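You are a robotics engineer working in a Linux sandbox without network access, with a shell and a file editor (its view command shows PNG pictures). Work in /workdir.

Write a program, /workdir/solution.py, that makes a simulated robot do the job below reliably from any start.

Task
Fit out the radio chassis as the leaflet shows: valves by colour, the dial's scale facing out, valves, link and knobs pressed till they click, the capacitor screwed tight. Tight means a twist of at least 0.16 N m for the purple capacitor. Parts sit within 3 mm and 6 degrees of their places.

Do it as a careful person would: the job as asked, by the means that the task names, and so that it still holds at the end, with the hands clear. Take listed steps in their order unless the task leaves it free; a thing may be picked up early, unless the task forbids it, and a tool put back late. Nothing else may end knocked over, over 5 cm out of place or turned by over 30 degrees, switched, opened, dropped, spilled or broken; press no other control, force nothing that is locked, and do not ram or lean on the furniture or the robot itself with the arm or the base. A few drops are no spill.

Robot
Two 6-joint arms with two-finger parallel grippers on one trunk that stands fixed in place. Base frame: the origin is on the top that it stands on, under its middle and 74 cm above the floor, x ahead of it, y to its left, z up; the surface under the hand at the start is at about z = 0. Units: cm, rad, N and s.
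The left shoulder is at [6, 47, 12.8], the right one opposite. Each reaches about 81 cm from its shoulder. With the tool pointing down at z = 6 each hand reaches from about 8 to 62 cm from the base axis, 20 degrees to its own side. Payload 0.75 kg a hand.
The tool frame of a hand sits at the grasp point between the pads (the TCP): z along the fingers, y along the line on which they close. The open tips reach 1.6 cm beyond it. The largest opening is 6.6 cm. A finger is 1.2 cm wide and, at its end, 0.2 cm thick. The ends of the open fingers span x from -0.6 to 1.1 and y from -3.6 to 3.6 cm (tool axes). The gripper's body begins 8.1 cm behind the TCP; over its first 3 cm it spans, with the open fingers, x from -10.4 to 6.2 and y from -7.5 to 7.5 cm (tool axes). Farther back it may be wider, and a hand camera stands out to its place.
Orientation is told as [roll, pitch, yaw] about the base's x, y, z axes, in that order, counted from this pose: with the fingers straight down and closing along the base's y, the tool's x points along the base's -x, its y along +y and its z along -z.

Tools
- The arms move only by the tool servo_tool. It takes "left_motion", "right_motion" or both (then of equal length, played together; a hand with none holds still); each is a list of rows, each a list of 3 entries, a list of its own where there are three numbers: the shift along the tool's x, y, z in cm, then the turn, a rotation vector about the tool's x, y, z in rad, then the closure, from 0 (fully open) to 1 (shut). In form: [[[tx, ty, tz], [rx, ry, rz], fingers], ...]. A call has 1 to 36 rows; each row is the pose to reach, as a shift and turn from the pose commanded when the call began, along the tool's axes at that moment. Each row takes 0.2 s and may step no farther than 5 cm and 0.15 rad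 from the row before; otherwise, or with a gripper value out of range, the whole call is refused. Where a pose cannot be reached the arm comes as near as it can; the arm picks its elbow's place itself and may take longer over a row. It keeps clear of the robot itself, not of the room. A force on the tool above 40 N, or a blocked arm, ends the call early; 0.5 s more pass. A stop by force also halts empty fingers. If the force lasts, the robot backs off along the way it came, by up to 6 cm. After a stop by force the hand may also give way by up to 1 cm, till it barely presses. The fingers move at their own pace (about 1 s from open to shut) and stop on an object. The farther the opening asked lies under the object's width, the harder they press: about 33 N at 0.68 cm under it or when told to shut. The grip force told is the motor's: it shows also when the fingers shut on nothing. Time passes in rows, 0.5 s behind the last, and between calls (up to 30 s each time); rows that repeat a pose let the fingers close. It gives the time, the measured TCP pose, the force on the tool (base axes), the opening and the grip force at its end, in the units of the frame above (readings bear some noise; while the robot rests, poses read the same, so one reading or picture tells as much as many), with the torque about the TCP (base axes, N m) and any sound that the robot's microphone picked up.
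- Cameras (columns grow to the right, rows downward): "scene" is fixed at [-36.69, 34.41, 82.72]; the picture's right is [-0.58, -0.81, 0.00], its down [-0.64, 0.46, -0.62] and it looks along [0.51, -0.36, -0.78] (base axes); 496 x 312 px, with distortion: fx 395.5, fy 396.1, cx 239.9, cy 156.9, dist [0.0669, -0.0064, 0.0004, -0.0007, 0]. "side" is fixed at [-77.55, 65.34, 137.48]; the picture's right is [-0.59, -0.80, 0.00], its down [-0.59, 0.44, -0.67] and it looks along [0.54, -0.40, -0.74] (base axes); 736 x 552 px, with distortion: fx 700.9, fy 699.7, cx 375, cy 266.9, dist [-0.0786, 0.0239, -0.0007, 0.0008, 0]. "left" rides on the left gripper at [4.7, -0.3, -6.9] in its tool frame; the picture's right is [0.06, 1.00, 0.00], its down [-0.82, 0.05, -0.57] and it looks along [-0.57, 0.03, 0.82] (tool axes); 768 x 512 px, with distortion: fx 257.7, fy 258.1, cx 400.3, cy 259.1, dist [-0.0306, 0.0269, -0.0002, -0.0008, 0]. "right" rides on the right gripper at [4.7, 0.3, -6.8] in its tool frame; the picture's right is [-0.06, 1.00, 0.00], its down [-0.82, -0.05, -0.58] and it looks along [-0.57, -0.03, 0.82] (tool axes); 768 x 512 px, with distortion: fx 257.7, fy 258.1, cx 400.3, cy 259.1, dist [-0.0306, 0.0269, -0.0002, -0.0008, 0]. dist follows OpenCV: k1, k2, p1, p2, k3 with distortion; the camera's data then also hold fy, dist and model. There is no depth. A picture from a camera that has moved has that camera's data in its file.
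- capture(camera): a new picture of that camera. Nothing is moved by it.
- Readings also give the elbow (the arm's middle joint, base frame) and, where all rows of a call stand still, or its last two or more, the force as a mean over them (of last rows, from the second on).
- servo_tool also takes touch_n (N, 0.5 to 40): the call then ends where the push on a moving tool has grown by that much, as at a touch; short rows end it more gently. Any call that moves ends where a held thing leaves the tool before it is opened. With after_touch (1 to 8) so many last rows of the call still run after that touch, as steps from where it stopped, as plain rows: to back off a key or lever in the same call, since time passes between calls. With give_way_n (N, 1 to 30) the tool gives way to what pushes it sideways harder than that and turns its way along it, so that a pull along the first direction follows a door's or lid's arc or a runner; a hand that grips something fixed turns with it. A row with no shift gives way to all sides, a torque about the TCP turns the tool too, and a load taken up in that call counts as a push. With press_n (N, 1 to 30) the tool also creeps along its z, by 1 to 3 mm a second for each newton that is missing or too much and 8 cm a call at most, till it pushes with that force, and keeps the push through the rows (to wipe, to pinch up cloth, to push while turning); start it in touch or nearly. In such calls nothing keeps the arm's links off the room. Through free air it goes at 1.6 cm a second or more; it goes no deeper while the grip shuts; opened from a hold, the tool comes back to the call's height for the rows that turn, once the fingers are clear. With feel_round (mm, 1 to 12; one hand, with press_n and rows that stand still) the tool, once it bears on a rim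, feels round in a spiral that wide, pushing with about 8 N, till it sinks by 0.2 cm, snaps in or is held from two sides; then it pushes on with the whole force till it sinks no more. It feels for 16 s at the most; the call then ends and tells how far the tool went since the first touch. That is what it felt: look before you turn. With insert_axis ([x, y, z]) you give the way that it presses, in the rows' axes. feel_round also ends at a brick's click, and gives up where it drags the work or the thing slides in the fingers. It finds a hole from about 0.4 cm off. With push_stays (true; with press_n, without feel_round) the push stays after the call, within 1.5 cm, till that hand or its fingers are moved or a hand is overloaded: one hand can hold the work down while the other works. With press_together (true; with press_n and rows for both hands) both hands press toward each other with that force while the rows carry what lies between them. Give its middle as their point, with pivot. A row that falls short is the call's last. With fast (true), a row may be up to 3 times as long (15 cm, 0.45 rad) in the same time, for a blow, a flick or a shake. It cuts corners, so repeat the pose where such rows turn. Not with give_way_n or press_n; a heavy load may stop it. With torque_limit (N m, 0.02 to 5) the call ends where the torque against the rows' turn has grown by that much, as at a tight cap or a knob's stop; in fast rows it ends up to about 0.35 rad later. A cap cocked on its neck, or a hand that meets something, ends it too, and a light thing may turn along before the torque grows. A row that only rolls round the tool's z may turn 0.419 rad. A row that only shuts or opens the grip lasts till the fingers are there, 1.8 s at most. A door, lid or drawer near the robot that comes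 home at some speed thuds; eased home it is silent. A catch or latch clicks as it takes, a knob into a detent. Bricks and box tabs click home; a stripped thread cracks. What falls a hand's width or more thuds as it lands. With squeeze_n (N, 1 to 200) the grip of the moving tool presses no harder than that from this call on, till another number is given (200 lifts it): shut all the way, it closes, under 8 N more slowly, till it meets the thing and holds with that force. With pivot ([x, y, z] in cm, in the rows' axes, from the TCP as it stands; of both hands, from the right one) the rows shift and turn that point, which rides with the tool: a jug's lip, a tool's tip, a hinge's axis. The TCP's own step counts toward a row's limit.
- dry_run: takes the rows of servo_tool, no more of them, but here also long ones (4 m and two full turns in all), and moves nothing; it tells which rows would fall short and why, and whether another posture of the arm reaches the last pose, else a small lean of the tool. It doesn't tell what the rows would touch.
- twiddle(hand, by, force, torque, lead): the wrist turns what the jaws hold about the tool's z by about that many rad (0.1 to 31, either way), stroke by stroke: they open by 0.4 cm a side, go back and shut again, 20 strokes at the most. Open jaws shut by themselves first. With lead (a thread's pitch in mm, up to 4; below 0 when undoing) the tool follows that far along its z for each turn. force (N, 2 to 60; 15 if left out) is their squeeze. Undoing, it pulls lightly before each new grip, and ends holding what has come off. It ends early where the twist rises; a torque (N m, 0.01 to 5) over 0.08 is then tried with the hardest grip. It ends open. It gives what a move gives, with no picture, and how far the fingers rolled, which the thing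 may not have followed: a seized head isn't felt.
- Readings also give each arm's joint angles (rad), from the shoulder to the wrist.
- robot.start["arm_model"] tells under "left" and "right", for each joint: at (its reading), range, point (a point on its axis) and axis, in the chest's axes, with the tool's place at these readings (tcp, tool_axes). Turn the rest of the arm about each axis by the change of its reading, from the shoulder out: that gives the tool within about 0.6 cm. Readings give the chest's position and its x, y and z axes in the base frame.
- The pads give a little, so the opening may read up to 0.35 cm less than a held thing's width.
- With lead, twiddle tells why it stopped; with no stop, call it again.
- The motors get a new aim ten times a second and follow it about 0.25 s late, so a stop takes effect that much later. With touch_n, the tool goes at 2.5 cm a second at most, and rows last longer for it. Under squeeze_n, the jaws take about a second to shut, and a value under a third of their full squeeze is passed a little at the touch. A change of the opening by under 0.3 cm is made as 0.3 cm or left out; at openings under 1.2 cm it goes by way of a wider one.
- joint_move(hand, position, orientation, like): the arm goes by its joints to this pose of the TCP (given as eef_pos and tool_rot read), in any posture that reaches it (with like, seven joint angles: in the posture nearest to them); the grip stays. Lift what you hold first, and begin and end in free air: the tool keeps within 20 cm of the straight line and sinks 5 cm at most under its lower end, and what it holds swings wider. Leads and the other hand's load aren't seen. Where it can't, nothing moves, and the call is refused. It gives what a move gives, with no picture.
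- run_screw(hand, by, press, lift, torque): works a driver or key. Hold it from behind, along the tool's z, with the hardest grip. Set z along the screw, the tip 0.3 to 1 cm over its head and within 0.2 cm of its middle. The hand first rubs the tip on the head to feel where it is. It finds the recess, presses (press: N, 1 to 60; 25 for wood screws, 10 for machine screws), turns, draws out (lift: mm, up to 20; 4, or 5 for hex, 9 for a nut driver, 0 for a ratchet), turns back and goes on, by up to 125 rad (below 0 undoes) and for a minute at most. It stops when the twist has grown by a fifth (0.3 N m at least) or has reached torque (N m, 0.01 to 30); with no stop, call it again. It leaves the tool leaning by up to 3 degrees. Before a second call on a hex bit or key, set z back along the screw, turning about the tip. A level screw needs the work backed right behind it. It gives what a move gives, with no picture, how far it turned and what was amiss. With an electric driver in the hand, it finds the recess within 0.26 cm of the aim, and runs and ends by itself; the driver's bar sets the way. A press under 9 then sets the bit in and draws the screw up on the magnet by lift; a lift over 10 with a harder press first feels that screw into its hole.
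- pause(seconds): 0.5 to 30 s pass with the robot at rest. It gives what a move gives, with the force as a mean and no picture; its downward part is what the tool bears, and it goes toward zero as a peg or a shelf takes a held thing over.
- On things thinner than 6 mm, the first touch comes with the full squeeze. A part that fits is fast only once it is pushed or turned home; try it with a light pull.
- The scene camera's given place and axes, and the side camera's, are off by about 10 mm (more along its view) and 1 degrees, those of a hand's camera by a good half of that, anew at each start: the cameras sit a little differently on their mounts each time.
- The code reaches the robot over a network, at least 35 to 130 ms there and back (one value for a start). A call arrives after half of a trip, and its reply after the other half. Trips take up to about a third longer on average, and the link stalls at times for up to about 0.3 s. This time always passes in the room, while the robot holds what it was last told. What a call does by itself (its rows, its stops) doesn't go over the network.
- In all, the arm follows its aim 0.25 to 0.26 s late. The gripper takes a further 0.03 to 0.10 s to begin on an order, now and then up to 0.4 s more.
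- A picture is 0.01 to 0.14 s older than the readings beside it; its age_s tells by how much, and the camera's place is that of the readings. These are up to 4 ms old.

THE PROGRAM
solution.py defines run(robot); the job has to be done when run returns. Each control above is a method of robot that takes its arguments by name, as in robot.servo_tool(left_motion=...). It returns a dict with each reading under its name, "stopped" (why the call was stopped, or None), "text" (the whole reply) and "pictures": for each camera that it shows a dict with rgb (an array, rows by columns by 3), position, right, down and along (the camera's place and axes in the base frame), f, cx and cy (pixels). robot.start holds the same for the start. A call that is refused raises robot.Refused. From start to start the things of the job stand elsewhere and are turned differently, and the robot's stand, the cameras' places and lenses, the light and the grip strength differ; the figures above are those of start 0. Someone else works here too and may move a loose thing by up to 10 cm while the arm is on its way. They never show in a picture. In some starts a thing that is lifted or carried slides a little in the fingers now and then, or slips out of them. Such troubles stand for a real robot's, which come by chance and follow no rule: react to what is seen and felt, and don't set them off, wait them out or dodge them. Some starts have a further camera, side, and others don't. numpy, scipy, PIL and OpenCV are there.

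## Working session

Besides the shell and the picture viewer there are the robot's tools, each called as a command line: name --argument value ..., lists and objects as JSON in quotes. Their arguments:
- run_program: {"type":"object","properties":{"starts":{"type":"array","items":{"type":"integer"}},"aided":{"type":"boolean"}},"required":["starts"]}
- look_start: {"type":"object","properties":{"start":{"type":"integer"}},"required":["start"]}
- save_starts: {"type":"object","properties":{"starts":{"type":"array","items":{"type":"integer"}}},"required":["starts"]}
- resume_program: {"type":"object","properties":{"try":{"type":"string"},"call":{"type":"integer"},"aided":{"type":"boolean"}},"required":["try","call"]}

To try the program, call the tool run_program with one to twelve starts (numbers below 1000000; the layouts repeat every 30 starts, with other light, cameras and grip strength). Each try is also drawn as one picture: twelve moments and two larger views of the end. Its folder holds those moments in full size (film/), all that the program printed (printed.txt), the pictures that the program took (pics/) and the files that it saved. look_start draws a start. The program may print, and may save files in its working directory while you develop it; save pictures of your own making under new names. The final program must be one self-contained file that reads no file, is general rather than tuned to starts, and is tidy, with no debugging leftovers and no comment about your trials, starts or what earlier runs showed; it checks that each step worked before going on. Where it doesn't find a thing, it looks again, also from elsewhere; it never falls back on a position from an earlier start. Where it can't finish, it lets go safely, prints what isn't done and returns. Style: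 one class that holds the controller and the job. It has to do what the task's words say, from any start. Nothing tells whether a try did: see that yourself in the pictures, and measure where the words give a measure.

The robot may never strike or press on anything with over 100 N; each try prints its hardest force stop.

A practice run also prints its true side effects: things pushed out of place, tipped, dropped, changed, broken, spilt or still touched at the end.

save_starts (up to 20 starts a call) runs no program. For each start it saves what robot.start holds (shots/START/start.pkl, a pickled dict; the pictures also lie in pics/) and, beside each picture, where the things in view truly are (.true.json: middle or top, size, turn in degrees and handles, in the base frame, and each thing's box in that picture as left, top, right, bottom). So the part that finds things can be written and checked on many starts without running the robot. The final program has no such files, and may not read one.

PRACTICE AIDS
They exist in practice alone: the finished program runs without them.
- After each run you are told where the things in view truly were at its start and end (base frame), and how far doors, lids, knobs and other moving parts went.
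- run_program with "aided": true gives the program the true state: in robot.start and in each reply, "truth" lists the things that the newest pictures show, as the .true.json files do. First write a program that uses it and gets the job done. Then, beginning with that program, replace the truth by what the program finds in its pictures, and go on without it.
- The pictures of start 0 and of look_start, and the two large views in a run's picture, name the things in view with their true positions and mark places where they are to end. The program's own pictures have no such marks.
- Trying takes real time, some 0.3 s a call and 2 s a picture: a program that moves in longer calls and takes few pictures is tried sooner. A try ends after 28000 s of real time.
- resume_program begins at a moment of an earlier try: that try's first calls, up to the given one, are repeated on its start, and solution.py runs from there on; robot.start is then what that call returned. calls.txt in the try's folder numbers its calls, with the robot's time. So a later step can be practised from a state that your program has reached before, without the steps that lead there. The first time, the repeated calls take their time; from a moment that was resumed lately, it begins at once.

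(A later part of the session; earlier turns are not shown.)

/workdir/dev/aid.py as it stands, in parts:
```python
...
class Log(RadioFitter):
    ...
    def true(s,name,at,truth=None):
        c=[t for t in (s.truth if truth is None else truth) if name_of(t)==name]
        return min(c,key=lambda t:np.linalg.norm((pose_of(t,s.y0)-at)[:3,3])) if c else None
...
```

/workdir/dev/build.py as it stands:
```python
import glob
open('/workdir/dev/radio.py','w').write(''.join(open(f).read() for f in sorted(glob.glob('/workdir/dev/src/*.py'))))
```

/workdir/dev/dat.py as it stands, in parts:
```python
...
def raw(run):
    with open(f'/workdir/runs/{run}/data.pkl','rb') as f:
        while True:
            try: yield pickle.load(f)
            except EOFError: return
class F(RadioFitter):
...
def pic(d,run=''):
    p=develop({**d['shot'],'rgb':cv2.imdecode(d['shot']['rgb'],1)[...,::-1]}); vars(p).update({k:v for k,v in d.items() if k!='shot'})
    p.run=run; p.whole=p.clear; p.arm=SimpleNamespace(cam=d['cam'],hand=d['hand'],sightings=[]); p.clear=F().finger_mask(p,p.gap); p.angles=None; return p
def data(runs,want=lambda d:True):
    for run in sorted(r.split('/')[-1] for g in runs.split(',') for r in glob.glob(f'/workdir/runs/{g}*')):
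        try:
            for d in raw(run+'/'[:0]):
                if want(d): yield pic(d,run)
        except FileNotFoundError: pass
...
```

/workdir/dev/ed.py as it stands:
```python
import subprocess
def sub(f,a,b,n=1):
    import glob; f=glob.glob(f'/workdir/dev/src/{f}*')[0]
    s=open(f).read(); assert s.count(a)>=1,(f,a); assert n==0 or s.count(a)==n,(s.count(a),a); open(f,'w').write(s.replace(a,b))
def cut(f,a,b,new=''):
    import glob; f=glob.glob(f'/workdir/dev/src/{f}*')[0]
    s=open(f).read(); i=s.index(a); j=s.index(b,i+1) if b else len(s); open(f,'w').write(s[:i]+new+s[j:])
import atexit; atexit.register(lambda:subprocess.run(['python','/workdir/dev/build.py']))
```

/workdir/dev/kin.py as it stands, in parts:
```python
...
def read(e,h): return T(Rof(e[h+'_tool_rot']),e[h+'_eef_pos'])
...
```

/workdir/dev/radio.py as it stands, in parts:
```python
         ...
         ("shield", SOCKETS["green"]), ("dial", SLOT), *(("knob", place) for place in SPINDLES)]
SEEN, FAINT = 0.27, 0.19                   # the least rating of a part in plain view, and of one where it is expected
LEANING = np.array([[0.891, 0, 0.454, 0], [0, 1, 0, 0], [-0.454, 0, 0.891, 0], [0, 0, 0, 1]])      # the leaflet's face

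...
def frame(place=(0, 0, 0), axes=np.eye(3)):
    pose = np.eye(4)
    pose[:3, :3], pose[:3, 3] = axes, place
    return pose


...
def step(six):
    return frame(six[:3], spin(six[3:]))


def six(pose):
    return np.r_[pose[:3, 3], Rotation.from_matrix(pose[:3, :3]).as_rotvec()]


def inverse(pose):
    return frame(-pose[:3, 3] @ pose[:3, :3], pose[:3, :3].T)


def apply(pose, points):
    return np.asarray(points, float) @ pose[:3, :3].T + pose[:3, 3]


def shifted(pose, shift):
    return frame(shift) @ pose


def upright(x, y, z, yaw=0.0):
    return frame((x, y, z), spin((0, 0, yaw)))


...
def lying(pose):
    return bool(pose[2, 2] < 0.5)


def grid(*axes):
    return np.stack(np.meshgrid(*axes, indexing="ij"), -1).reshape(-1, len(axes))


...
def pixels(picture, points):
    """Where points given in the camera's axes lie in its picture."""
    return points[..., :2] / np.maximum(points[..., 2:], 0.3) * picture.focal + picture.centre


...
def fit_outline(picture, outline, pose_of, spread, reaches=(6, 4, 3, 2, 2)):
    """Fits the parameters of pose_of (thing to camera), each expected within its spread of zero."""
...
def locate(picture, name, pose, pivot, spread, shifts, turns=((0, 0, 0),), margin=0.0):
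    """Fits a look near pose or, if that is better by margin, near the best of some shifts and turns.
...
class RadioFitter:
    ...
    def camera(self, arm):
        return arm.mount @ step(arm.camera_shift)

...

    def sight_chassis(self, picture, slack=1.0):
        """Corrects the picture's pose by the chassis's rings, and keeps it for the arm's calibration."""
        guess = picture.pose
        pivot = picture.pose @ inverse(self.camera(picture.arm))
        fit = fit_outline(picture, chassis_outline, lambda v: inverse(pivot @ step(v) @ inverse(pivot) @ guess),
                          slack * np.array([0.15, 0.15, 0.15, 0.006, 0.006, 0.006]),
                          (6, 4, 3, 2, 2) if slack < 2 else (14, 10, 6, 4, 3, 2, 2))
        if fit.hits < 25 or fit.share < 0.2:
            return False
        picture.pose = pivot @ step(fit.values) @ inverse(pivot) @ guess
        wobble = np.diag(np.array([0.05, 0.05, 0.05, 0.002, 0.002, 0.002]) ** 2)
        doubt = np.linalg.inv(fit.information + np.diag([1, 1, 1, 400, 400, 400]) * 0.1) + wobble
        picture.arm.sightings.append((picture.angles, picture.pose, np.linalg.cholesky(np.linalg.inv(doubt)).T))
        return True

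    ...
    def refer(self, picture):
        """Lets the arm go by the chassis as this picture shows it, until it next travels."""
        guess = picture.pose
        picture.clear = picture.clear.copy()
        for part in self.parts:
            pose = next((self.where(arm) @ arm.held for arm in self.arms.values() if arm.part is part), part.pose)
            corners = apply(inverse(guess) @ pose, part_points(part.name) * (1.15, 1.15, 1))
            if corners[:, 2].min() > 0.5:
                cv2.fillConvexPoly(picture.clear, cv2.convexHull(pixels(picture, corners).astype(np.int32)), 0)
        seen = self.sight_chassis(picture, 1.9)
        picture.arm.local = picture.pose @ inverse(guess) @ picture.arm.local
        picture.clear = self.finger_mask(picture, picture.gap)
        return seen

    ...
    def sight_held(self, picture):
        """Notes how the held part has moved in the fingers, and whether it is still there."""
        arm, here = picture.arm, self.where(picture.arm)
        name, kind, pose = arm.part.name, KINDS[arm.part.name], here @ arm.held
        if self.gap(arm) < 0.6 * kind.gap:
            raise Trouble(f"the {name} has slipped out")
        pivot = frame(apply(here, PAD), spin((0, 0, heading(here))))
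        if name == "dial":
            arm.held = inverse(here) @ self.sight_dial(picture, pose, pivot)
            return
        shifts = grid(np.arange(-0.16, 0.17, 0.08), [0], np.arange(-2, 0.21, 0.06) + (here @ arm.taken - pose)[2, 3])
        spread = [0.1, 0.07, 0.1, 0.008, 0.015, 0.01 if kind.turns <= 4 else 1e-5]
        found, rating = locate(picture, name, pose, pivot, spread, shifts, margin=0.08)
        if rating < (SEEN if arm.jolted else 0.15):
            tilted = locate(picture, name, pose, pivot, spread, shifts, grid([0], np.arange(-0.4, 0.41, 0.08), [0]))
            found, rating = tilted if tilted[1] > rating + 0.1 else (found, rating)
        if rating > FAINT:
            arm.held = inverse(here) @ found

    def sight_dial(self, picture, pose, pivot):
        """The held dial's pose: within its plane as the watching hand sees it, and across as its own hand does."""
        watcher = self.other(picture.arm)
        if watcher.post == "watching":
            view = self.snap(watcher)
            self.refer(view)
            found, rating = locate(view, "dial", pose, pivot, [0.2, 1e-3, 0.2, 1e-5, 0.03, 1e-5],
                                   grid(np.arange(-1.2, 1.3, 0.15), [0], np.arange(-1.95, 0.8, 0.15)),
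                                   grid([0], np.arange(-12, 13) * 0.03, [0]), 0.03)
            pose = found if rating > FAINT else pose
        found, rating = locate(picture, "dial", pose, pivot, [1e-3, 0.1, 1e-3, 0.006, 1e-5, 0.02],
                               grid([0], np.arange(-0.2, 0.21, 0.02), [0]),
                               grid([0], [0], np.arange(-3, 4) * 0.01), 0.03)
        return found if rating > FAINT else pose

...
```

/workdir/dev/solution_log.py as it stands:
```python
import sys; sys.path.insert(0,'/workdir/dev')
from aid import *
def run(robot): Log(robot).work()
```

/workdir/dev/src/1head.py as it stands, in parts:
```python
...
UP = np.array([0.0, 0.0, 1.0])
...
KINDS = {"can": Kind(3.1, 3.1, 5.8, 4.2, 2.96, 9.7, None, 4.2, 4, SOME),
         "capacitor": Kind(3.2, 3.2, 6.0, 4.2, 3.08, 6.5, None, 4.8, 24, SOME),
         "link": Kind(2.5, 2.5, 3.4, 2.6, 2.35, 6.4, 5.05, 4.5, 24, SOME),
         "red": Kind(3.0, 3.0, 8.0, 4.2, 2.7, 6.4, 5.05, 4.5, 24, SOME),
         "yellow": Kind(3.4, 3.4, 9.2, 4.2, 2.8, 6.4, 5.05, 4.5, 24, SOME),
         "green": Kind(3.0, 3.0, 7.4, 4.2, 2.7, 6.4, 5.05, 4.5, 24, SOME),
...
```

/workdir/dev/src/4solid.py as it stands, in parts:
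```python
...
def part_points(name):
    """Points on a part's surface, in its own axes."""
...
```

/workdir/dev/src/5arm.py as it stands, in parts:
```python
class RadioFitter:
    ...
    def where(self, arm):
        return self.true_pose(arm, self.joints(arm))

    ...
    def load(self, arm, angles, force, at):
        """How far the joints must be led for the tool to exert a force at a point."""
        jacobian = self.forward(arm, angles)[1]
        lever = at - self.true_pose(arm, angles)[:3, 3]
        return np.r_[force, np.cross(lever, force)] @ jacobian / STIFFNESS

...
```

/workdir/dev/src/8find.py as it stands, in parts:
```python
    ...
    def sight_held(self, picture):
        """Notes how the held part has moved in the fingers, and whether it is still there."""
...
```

```bash
cd /workdir/dev; python - <<'EOF' | sed 's/np.float[0-9]*//g' | cut -c1-200
import pickle,numpy as np,collections
np.set_printoptions(suppress=True,precision=2,linewidth=200)
R=pickle.load(open('/tmp/held_r.pkl','rb'))
Q=[r for r in R if r['near'][3]<0.6 and r['ttilt']<6]
print('slides')
for r in Q:
    if abs(r['slide'][1])>0.45 and r['slide'][0]>max(r['near'][0]+.08,.19): print(r['run'],r['n'],r['tag'],r['name'],'true',round(r['dz'],1),r['ttilt'],*(np.array(r[k]) for k in('near','slide')))
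print('tilts')
for r in Q:
    b=max(r['near'][0],r['slide'][0] if abs(r['slide'][1])<.45 else 0)
    if b<.27 and r['tilt'][0]>max(b+.1,.27): print(r['run'],r['n'],r['tag'],r['name'],'true',round(r['dz'],1),r['ttilt'],*(np.array(r[k]) for k in('near','slide','tilt')))
print('small shifts')
c=collections.Counter((r['name'],r['slide'][3]<r['near'][3]) for r in Q if abs(r['slide'][1])<=.45 and r['slide'][0]>max(r['near'][0]+.08,.19)); print(c)
EOF
```

```text
slides
015_start10 384 over green true -0.4 0 [0.12 0.   0.12 0.45] [ 0.34 -0.71  0.12  0.34]
015_start10 389 over green true -0.3 0 [ 0.16 -0.02  0.65  0.42] [ 0.35 -0.71  0.6   0.41]
015_start10 394 over green true -0.4 1 [ 0.16 -0.02  0.6   0.47] [ 0.34 -0.7   0.63  0.27]
015_start10 415 held yellow true 0.0 0 [ 0.19 -0.03  0.36  0.07] [ 0.28 -1.16  0.58  1.22]
015_start10 417 over yellow true 0.0 1 [0.15 0.04 0.42 0.48] [ 0.25 -1.46  1.16  1.5 ]
015_start10 422 over yellow true -0.0 1 [0.17 0.05 1.06 0.55] [ 0.29 -1.46  0.47  1.5 ]
015_start10 450 over red true -0.0 0 [0.13 0.03 0.55 0.31] [ 0.27 -1.33  0.49  1.32]
015_start19 348 over green true -0.4 0 [0.13 0.01 0.27 0.6 ] [ 0.28 -2.09  0.3   1.68]
015_start19 369 held yellow true -0.0 0 [0.14 0.04 1.01 0.19] [ 0.3  -0.91  1.14  0.91]
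015_start19 374 over yellow true 0.1 1 [0.11 0.02 0.51 0.43] [ 0.25 -1.49  0.27  1.6 ]
015_start19 400 over red true 0.0 1 [ 0.14 -0.06  0.45  0.32] [ 0.24 -1.27  0.35  1.3 ]
015_start3 370 held green true -0.1 1 [0.11 0.06 0.71 0.13] [ 0.3  -1.43  0.26  1.36]
018_start19 387 held white true -0.3 0 [0.24 0.02 1.14 0.39] [ 0.35 -0.55  0.33  0.36]
018_start19 454 over shield true -0.3 3 [ 0.21 -0.04  0.53  0.33] [ 0.33 -0.67  0.75  0.35]
018_start50 64 over can true -0.3 1 [ 0.22 -0.07  0.84  0.28] [ 0.52 -0.45  0.17  0.11]
024_start10 228 held link true -0.3 0 [0.23 0.01 0.26 0.47] [ 0.46 -0.85  0.33  0.62]
025_start10 118 held shield true -0.1 1 [ 0.22 -0.02  0.56  0.37] [ 0.34 -0.47  1.21  0.37]
025_start10 711 over shield true 0.5 1 [ 0.16 -0.02  0.54  0.59] [ 0.35 -0.65  0.88  1.15]
025_start5 612 over blue true -0.5 0 [ 0.24 -0.06  0.15  0.41] [ 0.45 -0.48  0.38  0.05]
027_start113 389 over link true 0.4 4 [ 0.03  0.01 27.38  0.4 ] [ 0.21 -0.95 27.46  1.34]
tilts
015_start10 384 over green true -0.4 0 [0.12 0.   0.12 0.45] [ 0.34 -0.71  0.12  0.34] [ 0.34 -0.71  0.12  0.34]
015_start10 389 over green true -0.3 0 [ 0.16 -0.02  0.65  0.42] [ 0.35 -0.71  0.6   0.41] [ 0.35 -0.71  0.6   0.41]
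015_start10 394 over green true -0.4 1 [ 0.16 -0.02  0.6   0.47] [ 0.34 -0.7   0.63  0.27] [ 0.34 -0.7   0.63  0.27]
015_start10 415 held yellow true 0.0 0 [ 0.19 -0.03  0.36  0.07] [ 0.28 -1.16  0.58  1.22] [ 0.32 -0.73  4.52  0.8 ]
015_start10 417 over yellow true 0.0 1 [0.15 0.04 0.42 0.48] [ 0.25 -1.46  1.16  1.5 ] [ 0.27 -0.74  5.02  0.84]
015_start10 422 over yellow true -0.0 1 [0.17 0.05 1.06 0.55] [ 0.29 -1.46  0.47  1.5 ] [ 0.3  -0.73  4.47  0.84]
015_start10 450 over red true -0.0 0 [0.13 0.03 0.55 0.31] [ 0.27 -1.33  0.49  1.32] [ 0.33 -0.69  3.85  0.71]
015_start10 629 held knob true 0.1 1 [ 0.05 -0.    0.84  0.19] [0.1  0.16 0.88 0.23] [0.37 0.27 9.87 0.34]
015_start10 631 over knob true 0.2 0 [0.12 0.03 0.1  0.38] [0.2  0.2  0.18 0.15] [0.36 0.27 9.04 0.02]
015_start19 348 over green true -0.4 0 [0.13 0.01 0.27 0.6 ] [ 0.28 -2.09  0.3   1.68] [ 0.32 -0.99  8.45  0.65]
015_start19 369 held yellow true -0.0 0 [0.14 0.04 1.01 0.19] [ 0.3  -0.91  1.14  0.91] [ 0.28 -0.85  3.93  0.86]
015_start19 400 over red true 0.0 1 [ 0.14 -0.06  0.45  0.32] [ 0.24 -1.27  0.35  1.3 ] [ 0.35 -0.53 14.42  0.73]
015_start3 370 held green true -0.1 1 [0.11 0.06 0.71 0.13] [ 0.3  -1.43  0.26  1.36] [ 0.37 -0.51  4.84  0.47]
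016_start35 317 held white true -0.0 0 [ 0.14 -0.04  0.71  0.38] [ 0.24 -0.4   1.15  0.58] [0.42 0.17 3.4  0.36]
018_start19 387 held white true -0.3 0 [0.24 0.02 1.14 0.39] [ 0.35 -0.55  0.33  0.36] [ 0.35 -0.55  0.33  0.36]
018_start19 454 over shield true -0.3 3 [ 0.21 -0.04  0.53  0.33] [ 0.33 -0.67  0.75  0.35] [ 0.46 -0.55 11.27  0.74]
018_start50 64 over can true -0.3 1 [ 0.22 -0.07  0.84  0.28] [ 0.52 -0.45  0.17  0.11] [ 0.52 -0.45  0.17  0.11]
024_start10 156 held shield true 0.0 0 [0.21 0.06 0.43 0.24] [ 0.21 -0.04  0.55  0.37] [0.35 0.15 8.96 0.46]
024_start10 228 held link true -0.3 0 [0.23 0.01 0.26 0.47] [ 0.46 -0.85  0.33  0.62] [ 0.46 -0.85  0.33  0.62]
024_start12 87 held shield true -0.2 0 [0.24 0.   0.4  0.23] [ 0.26 -0.71  0.51  0.61] [ 0.36 -0.12  4.36  0.22]
025_start10 118 held shield true -0.1 1 [ 0.22 -0.02  0.56  0.37] [ 0.34 -0.47  1.21  0.37] [ 0.34 -0.47  1.21  0.37]
025_start10 711 over shield true 0.5 1 [ 0.16 -0.02  0.54  0.59] [ 0.35 -0.65  0.88  1.15] [ 0.35 -0.65  0.88  1.15]
025_start13 787 held knob true 0.1 1 [0.26 0.03 0.2  0.24] [0.26 0.11 0.12 0.12] [0.41 0.17 9.37 0.19]
025_start13 789 held knob true 0.0 1 [0.23 0.04 0.34 0.13] [0.24 0.12 0.21 0.14] [0.41 0.17 9.39 0.22]
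025_start2 1020 held knob true -0.0 2 [-0.06  0.02 13.21  0.46] [ 0.02 -0.95 13.28  1.01] [0.38 0.12 1.39 0.44]
025_start2 1028 held knob true -0.1 4 [-0.02  0.02 15.02  0.51] [ 0.08  0.2  15.16  0.64] [0.37 0.13 3.94 0.5 ]
025_start2 1033 held knob true -0.1 1 [ 0.    0.02 18.76  0.49] [ 0.12  0.18 18.96  0.56] [0.42 0.1  0.15 0.49]
025_start5 612 over blue true -0.5 0 [ 0.24 -0.06  0.15  0.41] [ 0.45 -0.48  0.38  0.05] [ 0.45 -0.48  0.38  0.05]
025_start5 847 held knob true -0.0 1 [0.21 0.03 0.9  0.18] [0.27 0.12 0.46 0.27] [0.47 0.19 4.92 0.47]
025_start5 850 held knob true -0.0 2 [0.27 0.1  0.2  0.22] [0.27 0.11 0.2  0.24] [0.49 0.19 4.6  0.49]
027_start113 327 over link true 0.1 4 [0.1  0.07 5.18 0.07] [0.17 0.1  5.05 0.11] [0.27 0.14 8.58 0.06]
027_start113 330 over link true 0.1 3 [0.12 0.05 4.45 0.05] [0.16 0.11 4.31 0.06] [0.29 0.17 9.3  0.16]
small shifts
Counter({('can', np.True_): 55, ('knob', np.True_): 46, ('white', np.True_): 45, ('shield', np.True_): 32, ('yellow', np.True_): 30, ('blue', np.True_): 27, ('knob', np.False_): 16, ('green', np.True_
```

```bash
cd /workdir/dev; cat > rw.py <<'EOF'
from dat import *
from multiprocessing import Pool
cv2.setNumThreads(1)
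D=[d for d in pickle.load(open('/tmp/held.pkl','rb')) if d['tag']=='over' and d['run'][:3] in('018','020','022','027') and abs(d['pose'][:3,:3]@d['pose'][:3,:3].T-np.eye(3)).max()<1e-6][::2]
def f(i):
    d=D[i]; p=pic(d); r=np.random.default_rng(i); true=d['pose']; here=true@inverse(d['cam']); foot=(here@d['held'])[:3,3]
    for name,pose,fitted in [q for q in d['parts'] if q[2]]+[(d['name'],here@d['held'],0)]:
        c=apply(inverse(true)@pose,part_points(name)*(1.15,1.15,1))
        if c[:,2].min()>.5: cv2.fillConvexPoly(p.clear,cv2.convexHull(pixels(p,c).astype(np.int32)),0)
    out=[]
    for size in (0.15,0.5,0.9,1.4):
        a=r.uniform(0,7); guess=frame(foot)@upright(size*np.cos(a),size*np.sin(a),0,r.normal()*.025*size)@frame(-foot)@true
        pivot=guess@inverse(d['cam']); row=[]
        def run(g,slack,reaches):
            pivot=g@inverse(d['cam'])
            fit=fit_outline(p,chassis_outline,lambda v:inverse(pivot@step(v)@inverse(pivot)@g),slack*np.array([.15]*3+[.006]*3),reaches)
            q=pivot@step(fit.values)@inverse(pivot)@g
            return q,(fit.hits,fit.share,np.linalg.norm((apply(q@inverse(true),foot)-foot)[:2]))
        row.append(run(guess,1.9,(6,4,3,2,2))[1])
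        q,w=run(guess,5,(14,10,6,4,3,2,2)); row.append(w); row.append(run(q,1.9,(6,4,3,2,2))[1])
        q,w=run(guess,2.5,(24,18,14,10,6,4,3,2,2)); row.append(w)
        q,w=run(guess,1.9,(14,10,6,4,3,2,2)); row.append(w)
        out.append(row)
    return out
if __name__=='__main__':
    with Pool(2) as P: R=np.array(P.map(f,range(len(D)),10))
    np.save('/tmp/rw.npy',R); N=np.array([d['name'] for d in D]); print(len(D))
    for s in range(4):
        n=R[:,s,0]; print('size',s,'narrow bad',(n[:,2]>.2).mean().round(3),'share ok',np.percentile(n[n[:,2]<.2,1],[1,5,50]) if (n[:,2]<.2).any() else '', 'share bad',np.percentile(n[n[:,2]>.2,1],[50,95,99]) if (n[:,2]>.2).any() else '')
        for k in range(1,5):
            w=R[:,s,k]; b=np.where((w[:,0]>n[:,0]*1.15+3),w[:,2],n[:,2]); print('    ',k,'wide bad',(w[:,2]>.2).mean().round(3),'best-of bad',(b>.2).mean().round(3),'knobs',(b[N=='knob']>.2).mean().round(3))
EOF
time OMP_NUM_THREADS=1 OPENBLAS_NUM_THREADS=1 python rw.py
```

```text
360
size 0 narrow bad 0.0 share ok [0.48 0.56 0.77] share bad 
     1 wide bad 0.003 best-of bad 0.0 knobs 0.0
     2 wide bad 0.003 best-of bad 0.0 knobs 0.0
     3 wide bad 0.0 best-of bad 0.0 knobs 0.0
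     4 wide bad 0.0 best-of bad 0.0 knobs 0.0
size 1 narrow bad 0.153 share ok [0.35 0.46 0.78] share bad [0.16 0.43 0.51]
     1 wide bad 0.003 best-of bad 0.003 knobs 0.0
     2 wide bad 0.003 best-of bad 0.003 knobs 0.0
     3 wide bad 0.003 best-of bad 0.003 knobs 0.0
     4 wide bad 0.003 best-of bad 0.006 knobs 0.015
size 2 narrow bad 0.911 share ok [0.46 0.51 0.83] share bad [0.1  0.4  0.54]
     1 wide bad 0.194 best-of bad 0.194 knobs 0.185
     2 wide bad 0.192 best-of bad 0.192 knobs 0.169
     3 wide bad 0.058 best-of bad 0.058 knobs 0.169
     4 wide bad 0.231 best-of bad 0.231 knobs 0.262
size 3 narrow bad 1.0 share ok  share bad [0.06 0.19 0.28]
     1 wide bad 0.594 best-of bad 0.594 knobs 0.446
     2 wide bad 0.561 best-of bad 0.561 knobs 0.415
     3 wide bad 0.203 best-of bad 0.203 knobs 0.369
     4 wide bad 0.769 best-of bad 0.769 knobs 0.708
real	1m43.722s
user	3m19.763s
sys	0m1.798s
```

```bash
cd /workdir/dev; cat > /tmp/e.py <<'EOF'
import sys; sys.path.insert(0,'/workdir/dev')
from ed import *
sub('1head','''SEEN, FAINT = 0.27, 0.19                   # the least rating of a part in plain view, and of one where it is expected
''','''# The least rating of a part that has moved in the fingers, of one in plain view, and of one where it is expected.
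SURE, SEEN, FAINT = 0.32, 0.27, 0.19
''')
cut('7see','    def sight_chassis(','        wobble =','''    def fit_chassis(self, picture, guess, slack):
        """Fits the chassis's outline in a picture, beginning with a guess at the camera's pose."""
        hand = guess @ inverse(self.camera(picture.arm))

        def posed(values):
            return hand @ step(values) @ self.camera(picture.arm)

        fit = fit_outline(picture, chassis_outline, lambda values: inverse(posed(values)),
                          slack * np.repeat((0.15, 0.006), 3), (6, 4, 3, 2, 2) if slack < 2 else (14, 10, 6, 4, 3, 2, 2))
        fit.pose = posed(fit.values)
        return fit

    def sight_chassis(self, picture, slack):
        """Corrects the picture's pose by the chassis's rings, and keeps it for the arm's calibration."""
        fit = self.fit_chassis(picture, picture.pose, slack)
        if fit.share < 0.55:        # the chassis may have been nudged
            around = np.arange(-2, 3) * 0.6
            others = [self.fit_chassis(picture, shifted(picture.pose, shift), slack) for shift in grid(around, around, [0])]
            other = self.fit_chassis(picture, max(others, key=lambda each: each.hits).pose, slack)
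            fit = other if other.share > 0.4 and other.hits > 1.2 * fit.hits else fit
        if fit.hits < 25 or fit.share < 0.2:
            return False
        picture.pose = fit.pose
''')
sub('7see','picture.arm.local = picture.pose @ inverse(guess) @ picture.arm.local','picture.arm.local = rigid(picture.pose @ inverse(guess) @ picture.arm.local)')
sub('2geo','''def inverse(pose):''','''def rigid(pose):
    """A pose without the rounding errors that build up in long products."""
    return step(six(pose))


def inverse(pose):''')
cut('8find','        shifts = grid(np.arange(-0.16, 0.17, 0.08), [0], np.arange(-2','    def sight_dial(','''        spread = [0.1, 0.07, 0.1, 0.008, 0.015, 0.01 if kind.turns <= 4 else 1e-5]
        ahead, slides = np.arange(-0.16, 0.17, 0.08), np.arange(kind.hold - kind.height - 0.3, 0.31, 0.06)
        found, rating = locate(picture, name, pose, pivot, spread, grid(ahead, [0], np.arange(-7, 6) * 0.06), margin=0.08)
        for tilts, doubt in (([0], 1), (np.arange(-0.4, 0.41, 0.08), SEEN if arm.jolted else 0.15)):
            if rating < doubt:
                moved = locate(picture, name, here @ arm.taken, pivot, spread, grid(ahead, [0], slides), grid([0], tilts, [0]))
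                found, rating = moved if moved[1] > max(rating + 0.1, SURE) else (found, rating)
        if rating > FAINT:
            arm.held = rigid(inverse(here) @ found)

''')
sub('8find','arm.held = inverse(here) @ self.sight_dial(picture, pose, pivot)','arm.held = rigid(inverse(here) @ self.sight_dial(picture, pose, pivot))')
EOF
python /tmp/e.py; awk 'length>120{print FNR": "length": "$0}' radio.py; cat > rw2.py <<'EOF'
from dat import *
from multiprocessing import Pool
import time
cv2.setNumThreads(1)
D=[d for d in pickle.load(open('/tmp/held.pkl','rb')) if d['tag']=='over' and d['run'][:3] in('018','020','022','027') and abs(d['pose'][:3,:3]@d['pose'][:3,:3].T-np.eye(3)).max()<1e-6][::3]
def f(i):
    d=D[i]; p=pic(d); r=np.random.default_rng(i); true=d['pose']; here=true@inverse(d['cam']); foot=(here@d['held'])[:3,3]
    for name,pose,fitted in [q for q in d['parts'] if q[2]]+[(d['name'],here@d['held'],0)]:
        c=apply(inverse(true)@pose,part_points(name)*(1.15,1.15,1))
        if c[:,2].min()>.5: cv2.fillConvexPoly(p.clear,cv2.convexHull(pixels(p,c).astype(np.int32)),0)
    out=[]
    for size in (0.15,0.5,0.9,1.4):
        a=r.uniform(0,7); p.pose=frame(foot)@upright(size*np.cos(a),size*np.sin(a),0,r.normal()*.025*size)@frame(-foot)@true
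        t=time.process_time(); ok=F().sight_chassis(p,1.9); out.append((ok,np.linalg.norm((apply(p.pose@inverse(true),foot)-foot)[:2]),time.process_time()-t))
    return out
if __name__=='__main__':
    with Pool(2) as P: R=np.array(P.map(f,range(len(D)),10))
    N=np.array([d['name'] for d in D]); print(len(D))
    for s in range(4): print(s,'seen',R[:,s,0].mean().round(3),'bad',(R[:,s,1]>.2).mean().round(3),'knobs',(R[N=='knob',s,1]>.2).mean().round(3),'worst',R[:,s,1].max().round(2),'cpu',R[:,s,2].mean().round(2))
EOF
time OMP_NUM_THREADS=1 OPENBLAS_NUM_THREADS=1 python rw2.py
```

```text
989: 121:                           slack * np.repeat((0.15, 0.006), 3), (6, 4, 3, 2, 2) if slack < 2 else (14, 10, 6, 4, 3, 2, 2))
998: 124:             others = [self.fit_chassis(picture, shifted(picture.pose, shift), slack) for shift in grid(around, around, [0])]
240
0 seen 1.0 bad 0.0 knobs 0.0 worst 0.11 cpu 0.04
1 seen 1.0 bad 0.008 knobs 0.023 worst 0.42 cpu 0.14
2 seen 0.954 bad 0.075 knobs 0.205 worst 0.9 cpu 0.39
3 seen 0.896 bad 0.133 knobs 0.318 worst 1.4 cpu 0.43Traceback (most recent call last):
  File "/tmp/e.py", line 31, in <module>
    sub('7see','picture.arm.local = picture.pose @ inverse(guess) @ picture.arm.local','picture.arm.local = rigid(picture.pose @ inverse(guess) @ picture.arm.local)')
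    ~~~^^^^^^^^^^^^^^^^^^^^^^^^^^^^^^^^^^^^^^^^^^^^^^^^^^^^^^^^^^^^^^^^^^^^^^^^^^^^^^^^^^^^^^^^^^^^^^^^^^^^^^^^^^^^^^^^^^^^^^^^^^^^^^^^^^^^^^^^^^^^^^^^^^^^^^^^^^^^^^^
  File "/workdir/dev/ed.py", line 4, in sub
    s=open(f).read(); assert s.count(a)>=1,(f,a); assert n==0 or s.count(a)==n,(s.count(a),a); open(f,'w').write(s.replace(a,b))
                             ^^^^^^^^^^^^^
AssertionError: ('/workdir/dev/src/7see.py', 'picture.arm.local = picture.pose @ inverse(guess) @ picture.arm.local')

real	2m12.002s
user	4m12.286s
sys	0m1.918s
```

```bash
cd /workdir/dev; cat > /tmp/e.py <<'EOF'
import sys; sys.path.insert(0,'/workdir/dev')
from ed import *
import glob
f=[g for g in glob.glob('/workdir/dev/src/*.py') if 'picture.arm.local = picture.pose' in open(g).read()][0].split('/')[-1][:4]
sub(f,'picture.arm.local = picture.pose @ inverse(guess) @ picture.arm.local','picture.arm.local = rigid(picture.pose @ inverse(guess) @ picture.arm.local)')
sub('2geo','''def inverse(pose):''','''def rigid(pose):
    """A pose without the rounding errors that build up in long products."""
    return step(six(pose))


def inverse(pose):''')
cut('8find','        shifts = grid(np.arange(-0.16, 0.17, 0.08), [0], np.arange(-2','    def sight_dial(','''        spread = [0.1, 0.07, 0.1, 0.008, 0.015, 0.01 if kind.turns <= 4 else 1e-5]
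        near, slides = (grid(np.arange(-0.16, 0.17, 0.08), [0], np.arange(-depth, 0.31, 0.06))
                        for depth in (0.42, kind.height - kind.hold + 0.3))
        found, rating = locate(picture, name, pose, pivot, spread, near, margin=0.08)
        for tilts, doubt in (([0], 1), (np.arange(-0.4, 0.41, 0.08), SEEN if arm.jolted else 0.15)):
            if rating < doubt:
                moved = locate(picture, name, here @ arm.taken, pivot, spread, slides, grid([0], tilts, [0]))
                found, rating = moved if moved[1] > max(rating + 0.1, SURE) else (found, rating)
        if rating > FAINT:
            arm.held = rigid(inverse(here) @ found)

''')
sub('8find','arm.held = inverse(here) @ self.sight_dial(picture, pose, pivot)','arm.held = rigid(inverse(here) @ self.sight_dial(picture, pose, pivot))')
sub('7see','''        fit = fit_outline(picture, chassis_outline, lambda values: inverse(posed(values)),
                          slack * np.repeat((0.15, 0.006), 3), (6, 4, 3, 2, 2) if slack < 2 else (14, 10, 6, 4, 3, 2, 2))
''','''        spread, reaches = slack * np.repeat((0.15, 0.006), 3), (14, 10) * (slack > 2) + (6, 4, 3, 2, 2)
        fit = fit_outline(picture, chassis_outline, lambda values: inverse(posed(values)), spread, reaches)
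''')
sub('7see','''            around = np.arange(-2, 3) * 0.6
            others = [self.fit_chassis(picture, shifted(picture.pose, shift), slack) for shift in grid(around, around, [0])]
            other = self.fit_chassis(picture, max(others, key=lambda each: each.hits).pose, slack)
''','''            around = np.arange(-1.2, 1.3, 0.8)
            wide = [self.fit_chassis(picture, shifted(picture.pose, shift), 5) for shift in grid(around, around, [0])]
            other = self.fit_chassis(picture, max(wide, key=lambda each: each.hits).pose, slack)
''')
EOF
python /tmp/e.py; awk 'length>120{print FNR": "length": "$0}' radio.py; time OMP_NUM_THREADS=1 OPENBLAS_NUM_THREADS=1 python rw2.py
```

```text
240
0 seen 1.0 bad 0.0 knobs 0.0 worst 0.11 cpu 0.04
1 seen 1.0 bad 0.008 knobs 0.023 worst 0.29 cpu 0.13
2 seen 1.0 bad 0.029 knobs 0.136 worst 3.22 cpu 0.38
3 seen 1.0 bad 0.017 knobs 0.091 worst 3.0 cpu 0.42
real	2m6.616s
user	4m0.621s
sys	0m2.020s
```

```bash
cd /workdir/dev; cat > rw3.py <<'EOF'
from dat import *
from multiprocessing import Pool
cv2.setNumThreads(1)
def f(run):
    out=[]
    for i,d in enumerate(raw(run)):
        if d['tag'] not in('over','home','watch') or abs(d['pose'][:3,:3]@d['pose'][:3,:3].T-np.eye(3)).max()>1e-6: continue
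        p=pic(d); r=np.random.default_rng(i); true=d['pose']; here=true@inverse(d['cam']); foot=here[:3,3]
        for name,pose,fitted in [q for q in d['parts'] if q[2]]+[(d['name'],d['guess'],0)]:
            c=apply(inverse(true)@pose,part_points(name)*(1.15,1.15,1))
            if c[:,2].min()>.5: cv2.fillConvexPoly(p.clear,cv2.convexHull(pixels(p,c).astype(np.int32)),0)
        s=F(); err=lambda q:np.linalg.norm((apply(q@inverse(true),foot)-foot)[:2])
        for size in (0.15,)+((0.9,) if d['name']=='knob' and i%3==0 else ()):
            a=r.uniform(0,7); g=frame(foot)@upright(size*np.cos(a),size*np.sin(a),0,r.normal()*.025*size)@frame(-foot)@true
            fit=s.fit_chassis(p,g,1.9)
            if fit.share<.55:
                ar=np.arange(-1.2,1.3,.8); W=[s.fit_chassis(p,shifted(g,h),5) for h in grid(ar,ar,[0])]
                o=s.fit_chassis(p,max(W,key=lambda e:e.hits).pose,1.9)
                out.append((run,d['n'],d['tag'],d['name'],size,fit.hits,round(fit.share,2),round(err(fit.pose),2),o.hits,round(o.share,2),round(err(o.pose),2),round(np.linalg.norm((o.pose-g)[:3,3]),2)))
            else: out.append(None)
    return out
if __name__=='__main__':
    runs=[f.split('/')[-2] for f in sorted(glob.glob('/workdir/runs/*/data.pkl')) if f.split('/')[-2][:3] in('018','020','022','027')]
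    with Pool(2) as P: R=sum(P.map(f,runs,1),[])
    print(len(R)); R=[r for r in R if r]; pickle.dump(R,open('/tmp/rw3.pkl','wb'))
    for size in (.15,.9):
        Q=[r for r in R if r[4]==size]; S=[r for r in Q if r[9]>.4 and r[8]>1.2*r[5]]; print(size,len(Q),'switched',len(S))
        for r in S:
            if r[10]>.25 or size<.2: print(*r)
        G=np.array([r[8:] for r in S if r[10]<=.25]); print('good',np.percentile(G,[0,5,50,100],axis=0) if len(G) else '')
EOF
time OMP_NUM_THREADS=1 OPENBLAS_NUM_THREADS=1 python rw3.py
```

```text
1169
0.15 101 switched 13
018_start33 294 over link 0.15 73 0.54 0.03 91 0.67 0.1 0.29
020_start70 480 watch dial 0.15 26 0.44 0.08 32 0.41 1.75 1.76
020_start78 470 watch dial 0.15 24 0.39 0.13 31 0.46 1.1 1.35
020_start80 466 watch dial 0.15 32 0.45 0.06 39 0.54 0.29 0.51
020_start80 513 over knob 0.15 60 0.5 0.04 77 0.63 0.04 0.24
020_start84 486 over dial 0.15 39 0.54 0.01 56 0.78 0.24 0.45
020_start84 508 watch dial 0.15 21 0.35 0.13 32 0.48 1.21 1.49
020_start84 516 home dial 0.15 21 0.36 0.09 28 0.43 1.16 1.39
020_start86 557 watch dial 0.15 32 0.46 0.12 40 0.54 1.61 1.81
020_start86 565 home dial 0.15 31 0.45 0.12 39 0.53 0.74 0.82
020_start89 606 over dial 0.15 36 0.51 0.03 45 0.65 0.12 0.33
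027_start127 541 watch dial 0.15 39 0.43 0.15 47 0.5 0.72 0.99
027_start127 549 home dial 0.15 40 0.44 0.09 51 0.56 0.25 0.68
good [[45.    0.56  0.04  0.24]
 [46.2   0.57  0.05  0.25]
 [56.    0.65  0.12  0.33]
 [91.    0.78  0.25  0.68]]
0.9 55 switched 54
020_start67 663 over knob 0.9 27 0.53 0.87 35 0.76 0.38 0.87
good [[ 25.     0.51   0.     0.62]
 [ 34.     0.55   0.     0.77]
 [ 58.     0.7    0.05   0.92]
 [111.     0.86   0.17   1.21]]
real	1m12.246s
user	2m11.703s
sys	0m2.097s
```

```bash
cd /workdir/dev; python - <<'EOF'
import pickle
R=pickle.load(open('/tmp/rw3.pkl','rb'))
for sh,ra in ((.5,1.4),(.5,1.6),(.55,1.5),(.55,1.6),(.5,2),(.6,1.5)):
    for size in (.15,.9):
        Q=[r for r in R if r[4]==size]; S=[r for r in Q if r[9]>sh and r[8]>ra*r[5]]
        print(sh,ra,size,len(Q),len(S),'false',sum(r[10]>.25 for r in S),end=' | ')
    print()
EOF
cat > /tmp/e.py <<'EOF'
import sys; sys.path.insert(0,'/workdir/dev')
from ed import *
sub('7see','other.share > 0.4 and other.hits > 1.2 * fit.hits','other.share > 0.55 and other.hits > 1.6 * fit.hits')
sub('7see','if fit.share < 0.55:        # the chassis may have been nudged','if fit.share < 0.5:         # the chassis may have been nudged')
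EOF
python /tmp/e.py; cat > hs4.py <<'EOF'
from dat import *
from multiprocessing import Pool
cv2.setNumThreads(1)
D=pickle.load(open('/tmp/held.pkl','rb'))
class G(F):
    def where(s,arm): return arm.here
    def gap(s,arm): return arm.gap
def f(i):
    d=D[i]; p=pic(d); name=d['name']; k=KINDS[name]; here=rigid(p.pose@inverse(d['cam']))
    if lying(here@d['taken']) or d['true']['tilt']>60: return None
    vars(p.arm).update(here=here,gap=9,part=SimpleNamespace(name=name),held=rigid(d['held']),taken=rigid(d['taken']),jolted=False)
    G().sight_held(p); mid=np.array(d['true']['centre'])-(19,d['y0'],0); q=here@p.arm.held
    return d['run'],d['n'],name,round(float(np.linalg.norm(mid-apply(here@d['held'],k.height/2*UP))),2),round(float(np.linalg.norm(mid-apply(q,k.height/2*UP))),2),round(float(np.degrees(np.arccos(min(1,q[2,2]))))),d['true']['tilt']
if __name__=='__main__':
    with Pool(2) as P: R=[r for r in P.map(f,range(len(D)),20) if r]
    print(len(R),np.percentile([r[4] for r in R],[50,90,99]))
    for r in R:
        if (r[4]>.7 or abs(r[5]-r[6])>8) and not (r[0]=='027_start113' and (r[1]>770 or r[2]=='link' and r[1]>310)) and r[6]<90: print(*r)
    print([r[1:] for r in R if r[0]=='027_start113' and (r[1] in(308,595,600,605))])
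EOF
OMP_NUM_THREADS=1 OPENBLAS_NUM_THREADS=1 python hs4.py
```

```text
0.5 1.4 0.15 101 1 false 0 | 0.5 1.4 0.9 55 53 false 0 | 
0.5 1.6 0.15 101 0 false 0 | 0.5 1.6 0.9 55 52 false 0 | 
0.55 1.5 0.15 101 0 false 0 | 0.55 1.5 0.9 55 49 false 0 | 
0.55 1.6 0.15 101 0 false 0 | 0.55 1.6 0.9 55 48 false 0 | 
0.5 2 0.15 101 0 false 0 | 0.5 2 0.9 55 51 false 0 | 
0.6 1.5 0.15 101 0 false 0 | 0.6 1.5 0.9 55 36 false 0 | 
2474 [0.13 0.3  1.18]
016_start44 557 knob 0.59 0.59 1 22
016_start44 562 knob 0.63 0.59 0 21
016_start44 577 knob 0.55 0.54 1 22
016_start44 580 knob 0.5 0.51 0 21
016_start44 595 knob 0.92 0.87 0 17
016_start44 600 knob 0.87 0.84 0 16
016_start44 615 knob 0.85 0.83 0 15
016_start44 618 knob 0.87 0.84 0 15
016_start44 629 knob 0.83 0.77 0 14
016_start44 634 knob 0.83 0.82 0 14
016_start44 648 knob 0.9 0.95 0 11
016_start44 653 knob 0.95 0.97 0 11
020_start67 264 link 0.23 0.18 0 9
020_start67 273 link 0.25 0.17 0 10
020_start67 277 link 0.23 0.2 0 13
020_start67 282 link 0.21 0.14 0 12
020_start67 287 link 0.18 0.11 1 13
020_start67 294 link 0.21 0.12 1 12
020_start67 299 link 0.16 0.11 0 12
020_start67 303 link 0.2 0.18 0 12
020_start67 311 link 0.18 0.18 1 13
020_start67 316 link 0.13 0.06 0 14
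025_start10 715 shield 1.34 1.3 0 0
025_start2 871 knob 0.2 0.2 0 9
025_start2 879 knob 0.15 0.16 0 9
025_start2 884 knob 0.24 0.23 0 9
025_start2 896 knob 0.16 0.18 0 9
025_start2 907 knob 0.17 0.19 0 9
025_start2 915 knob 0.22 0.25 0 9
025_start2 918 knob 0.22 0.21 0 9
027_start113 649 green 0.9 0.9 1 4
027_start113 661 green 1.02 0.85 1 3
027_start113 668 green 1.11 1.11 1 8
027_start113 676 green 1.22 1.17 1 2
027_start113 689 green 1.58 1.55 0 6
027_start113 698 green 1.18 1.03 0 8
[(308, 'link', 0.1, 0.1, 1, 1), (595, 'green', 1.64, 0.16, 1, 1), (600, 'green', 0.95, 0.06, 2, 3), (605, 'green', 0.98, 0.07, 1, 2)]
```

```bash
cd /workdir/dev; cat > /tmp/e.py <<'EOF'
import sys; sys.path.insert(0,'/workdir/dev')
from ed import *
sub('7see','other.share > 0.55 and','other.share > 0.5 and')
EOF
python /tmp/e.py; cp solution_log.py ../solution.py; cat > summ.sh <<'EOF'
for d in /workdir/runs/$1_*; do echo "== $(basename $d) $(tail -1 $d/say.txt | cut -c1-80) fails: $(grep -c 'seat False\|slot False' $d/say.txt)"; awk '/^STEP/{s=$3} /seat False|slot False/{c[s]++} /TROUBLE|Traceback|refer False/{print "   "s": "substr($0,1,90)} END{for(k in c) printf "   %s:%d",k,c[k]; print ""}' $d/say.txt; done
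EOF
```

```text
(no output)
```

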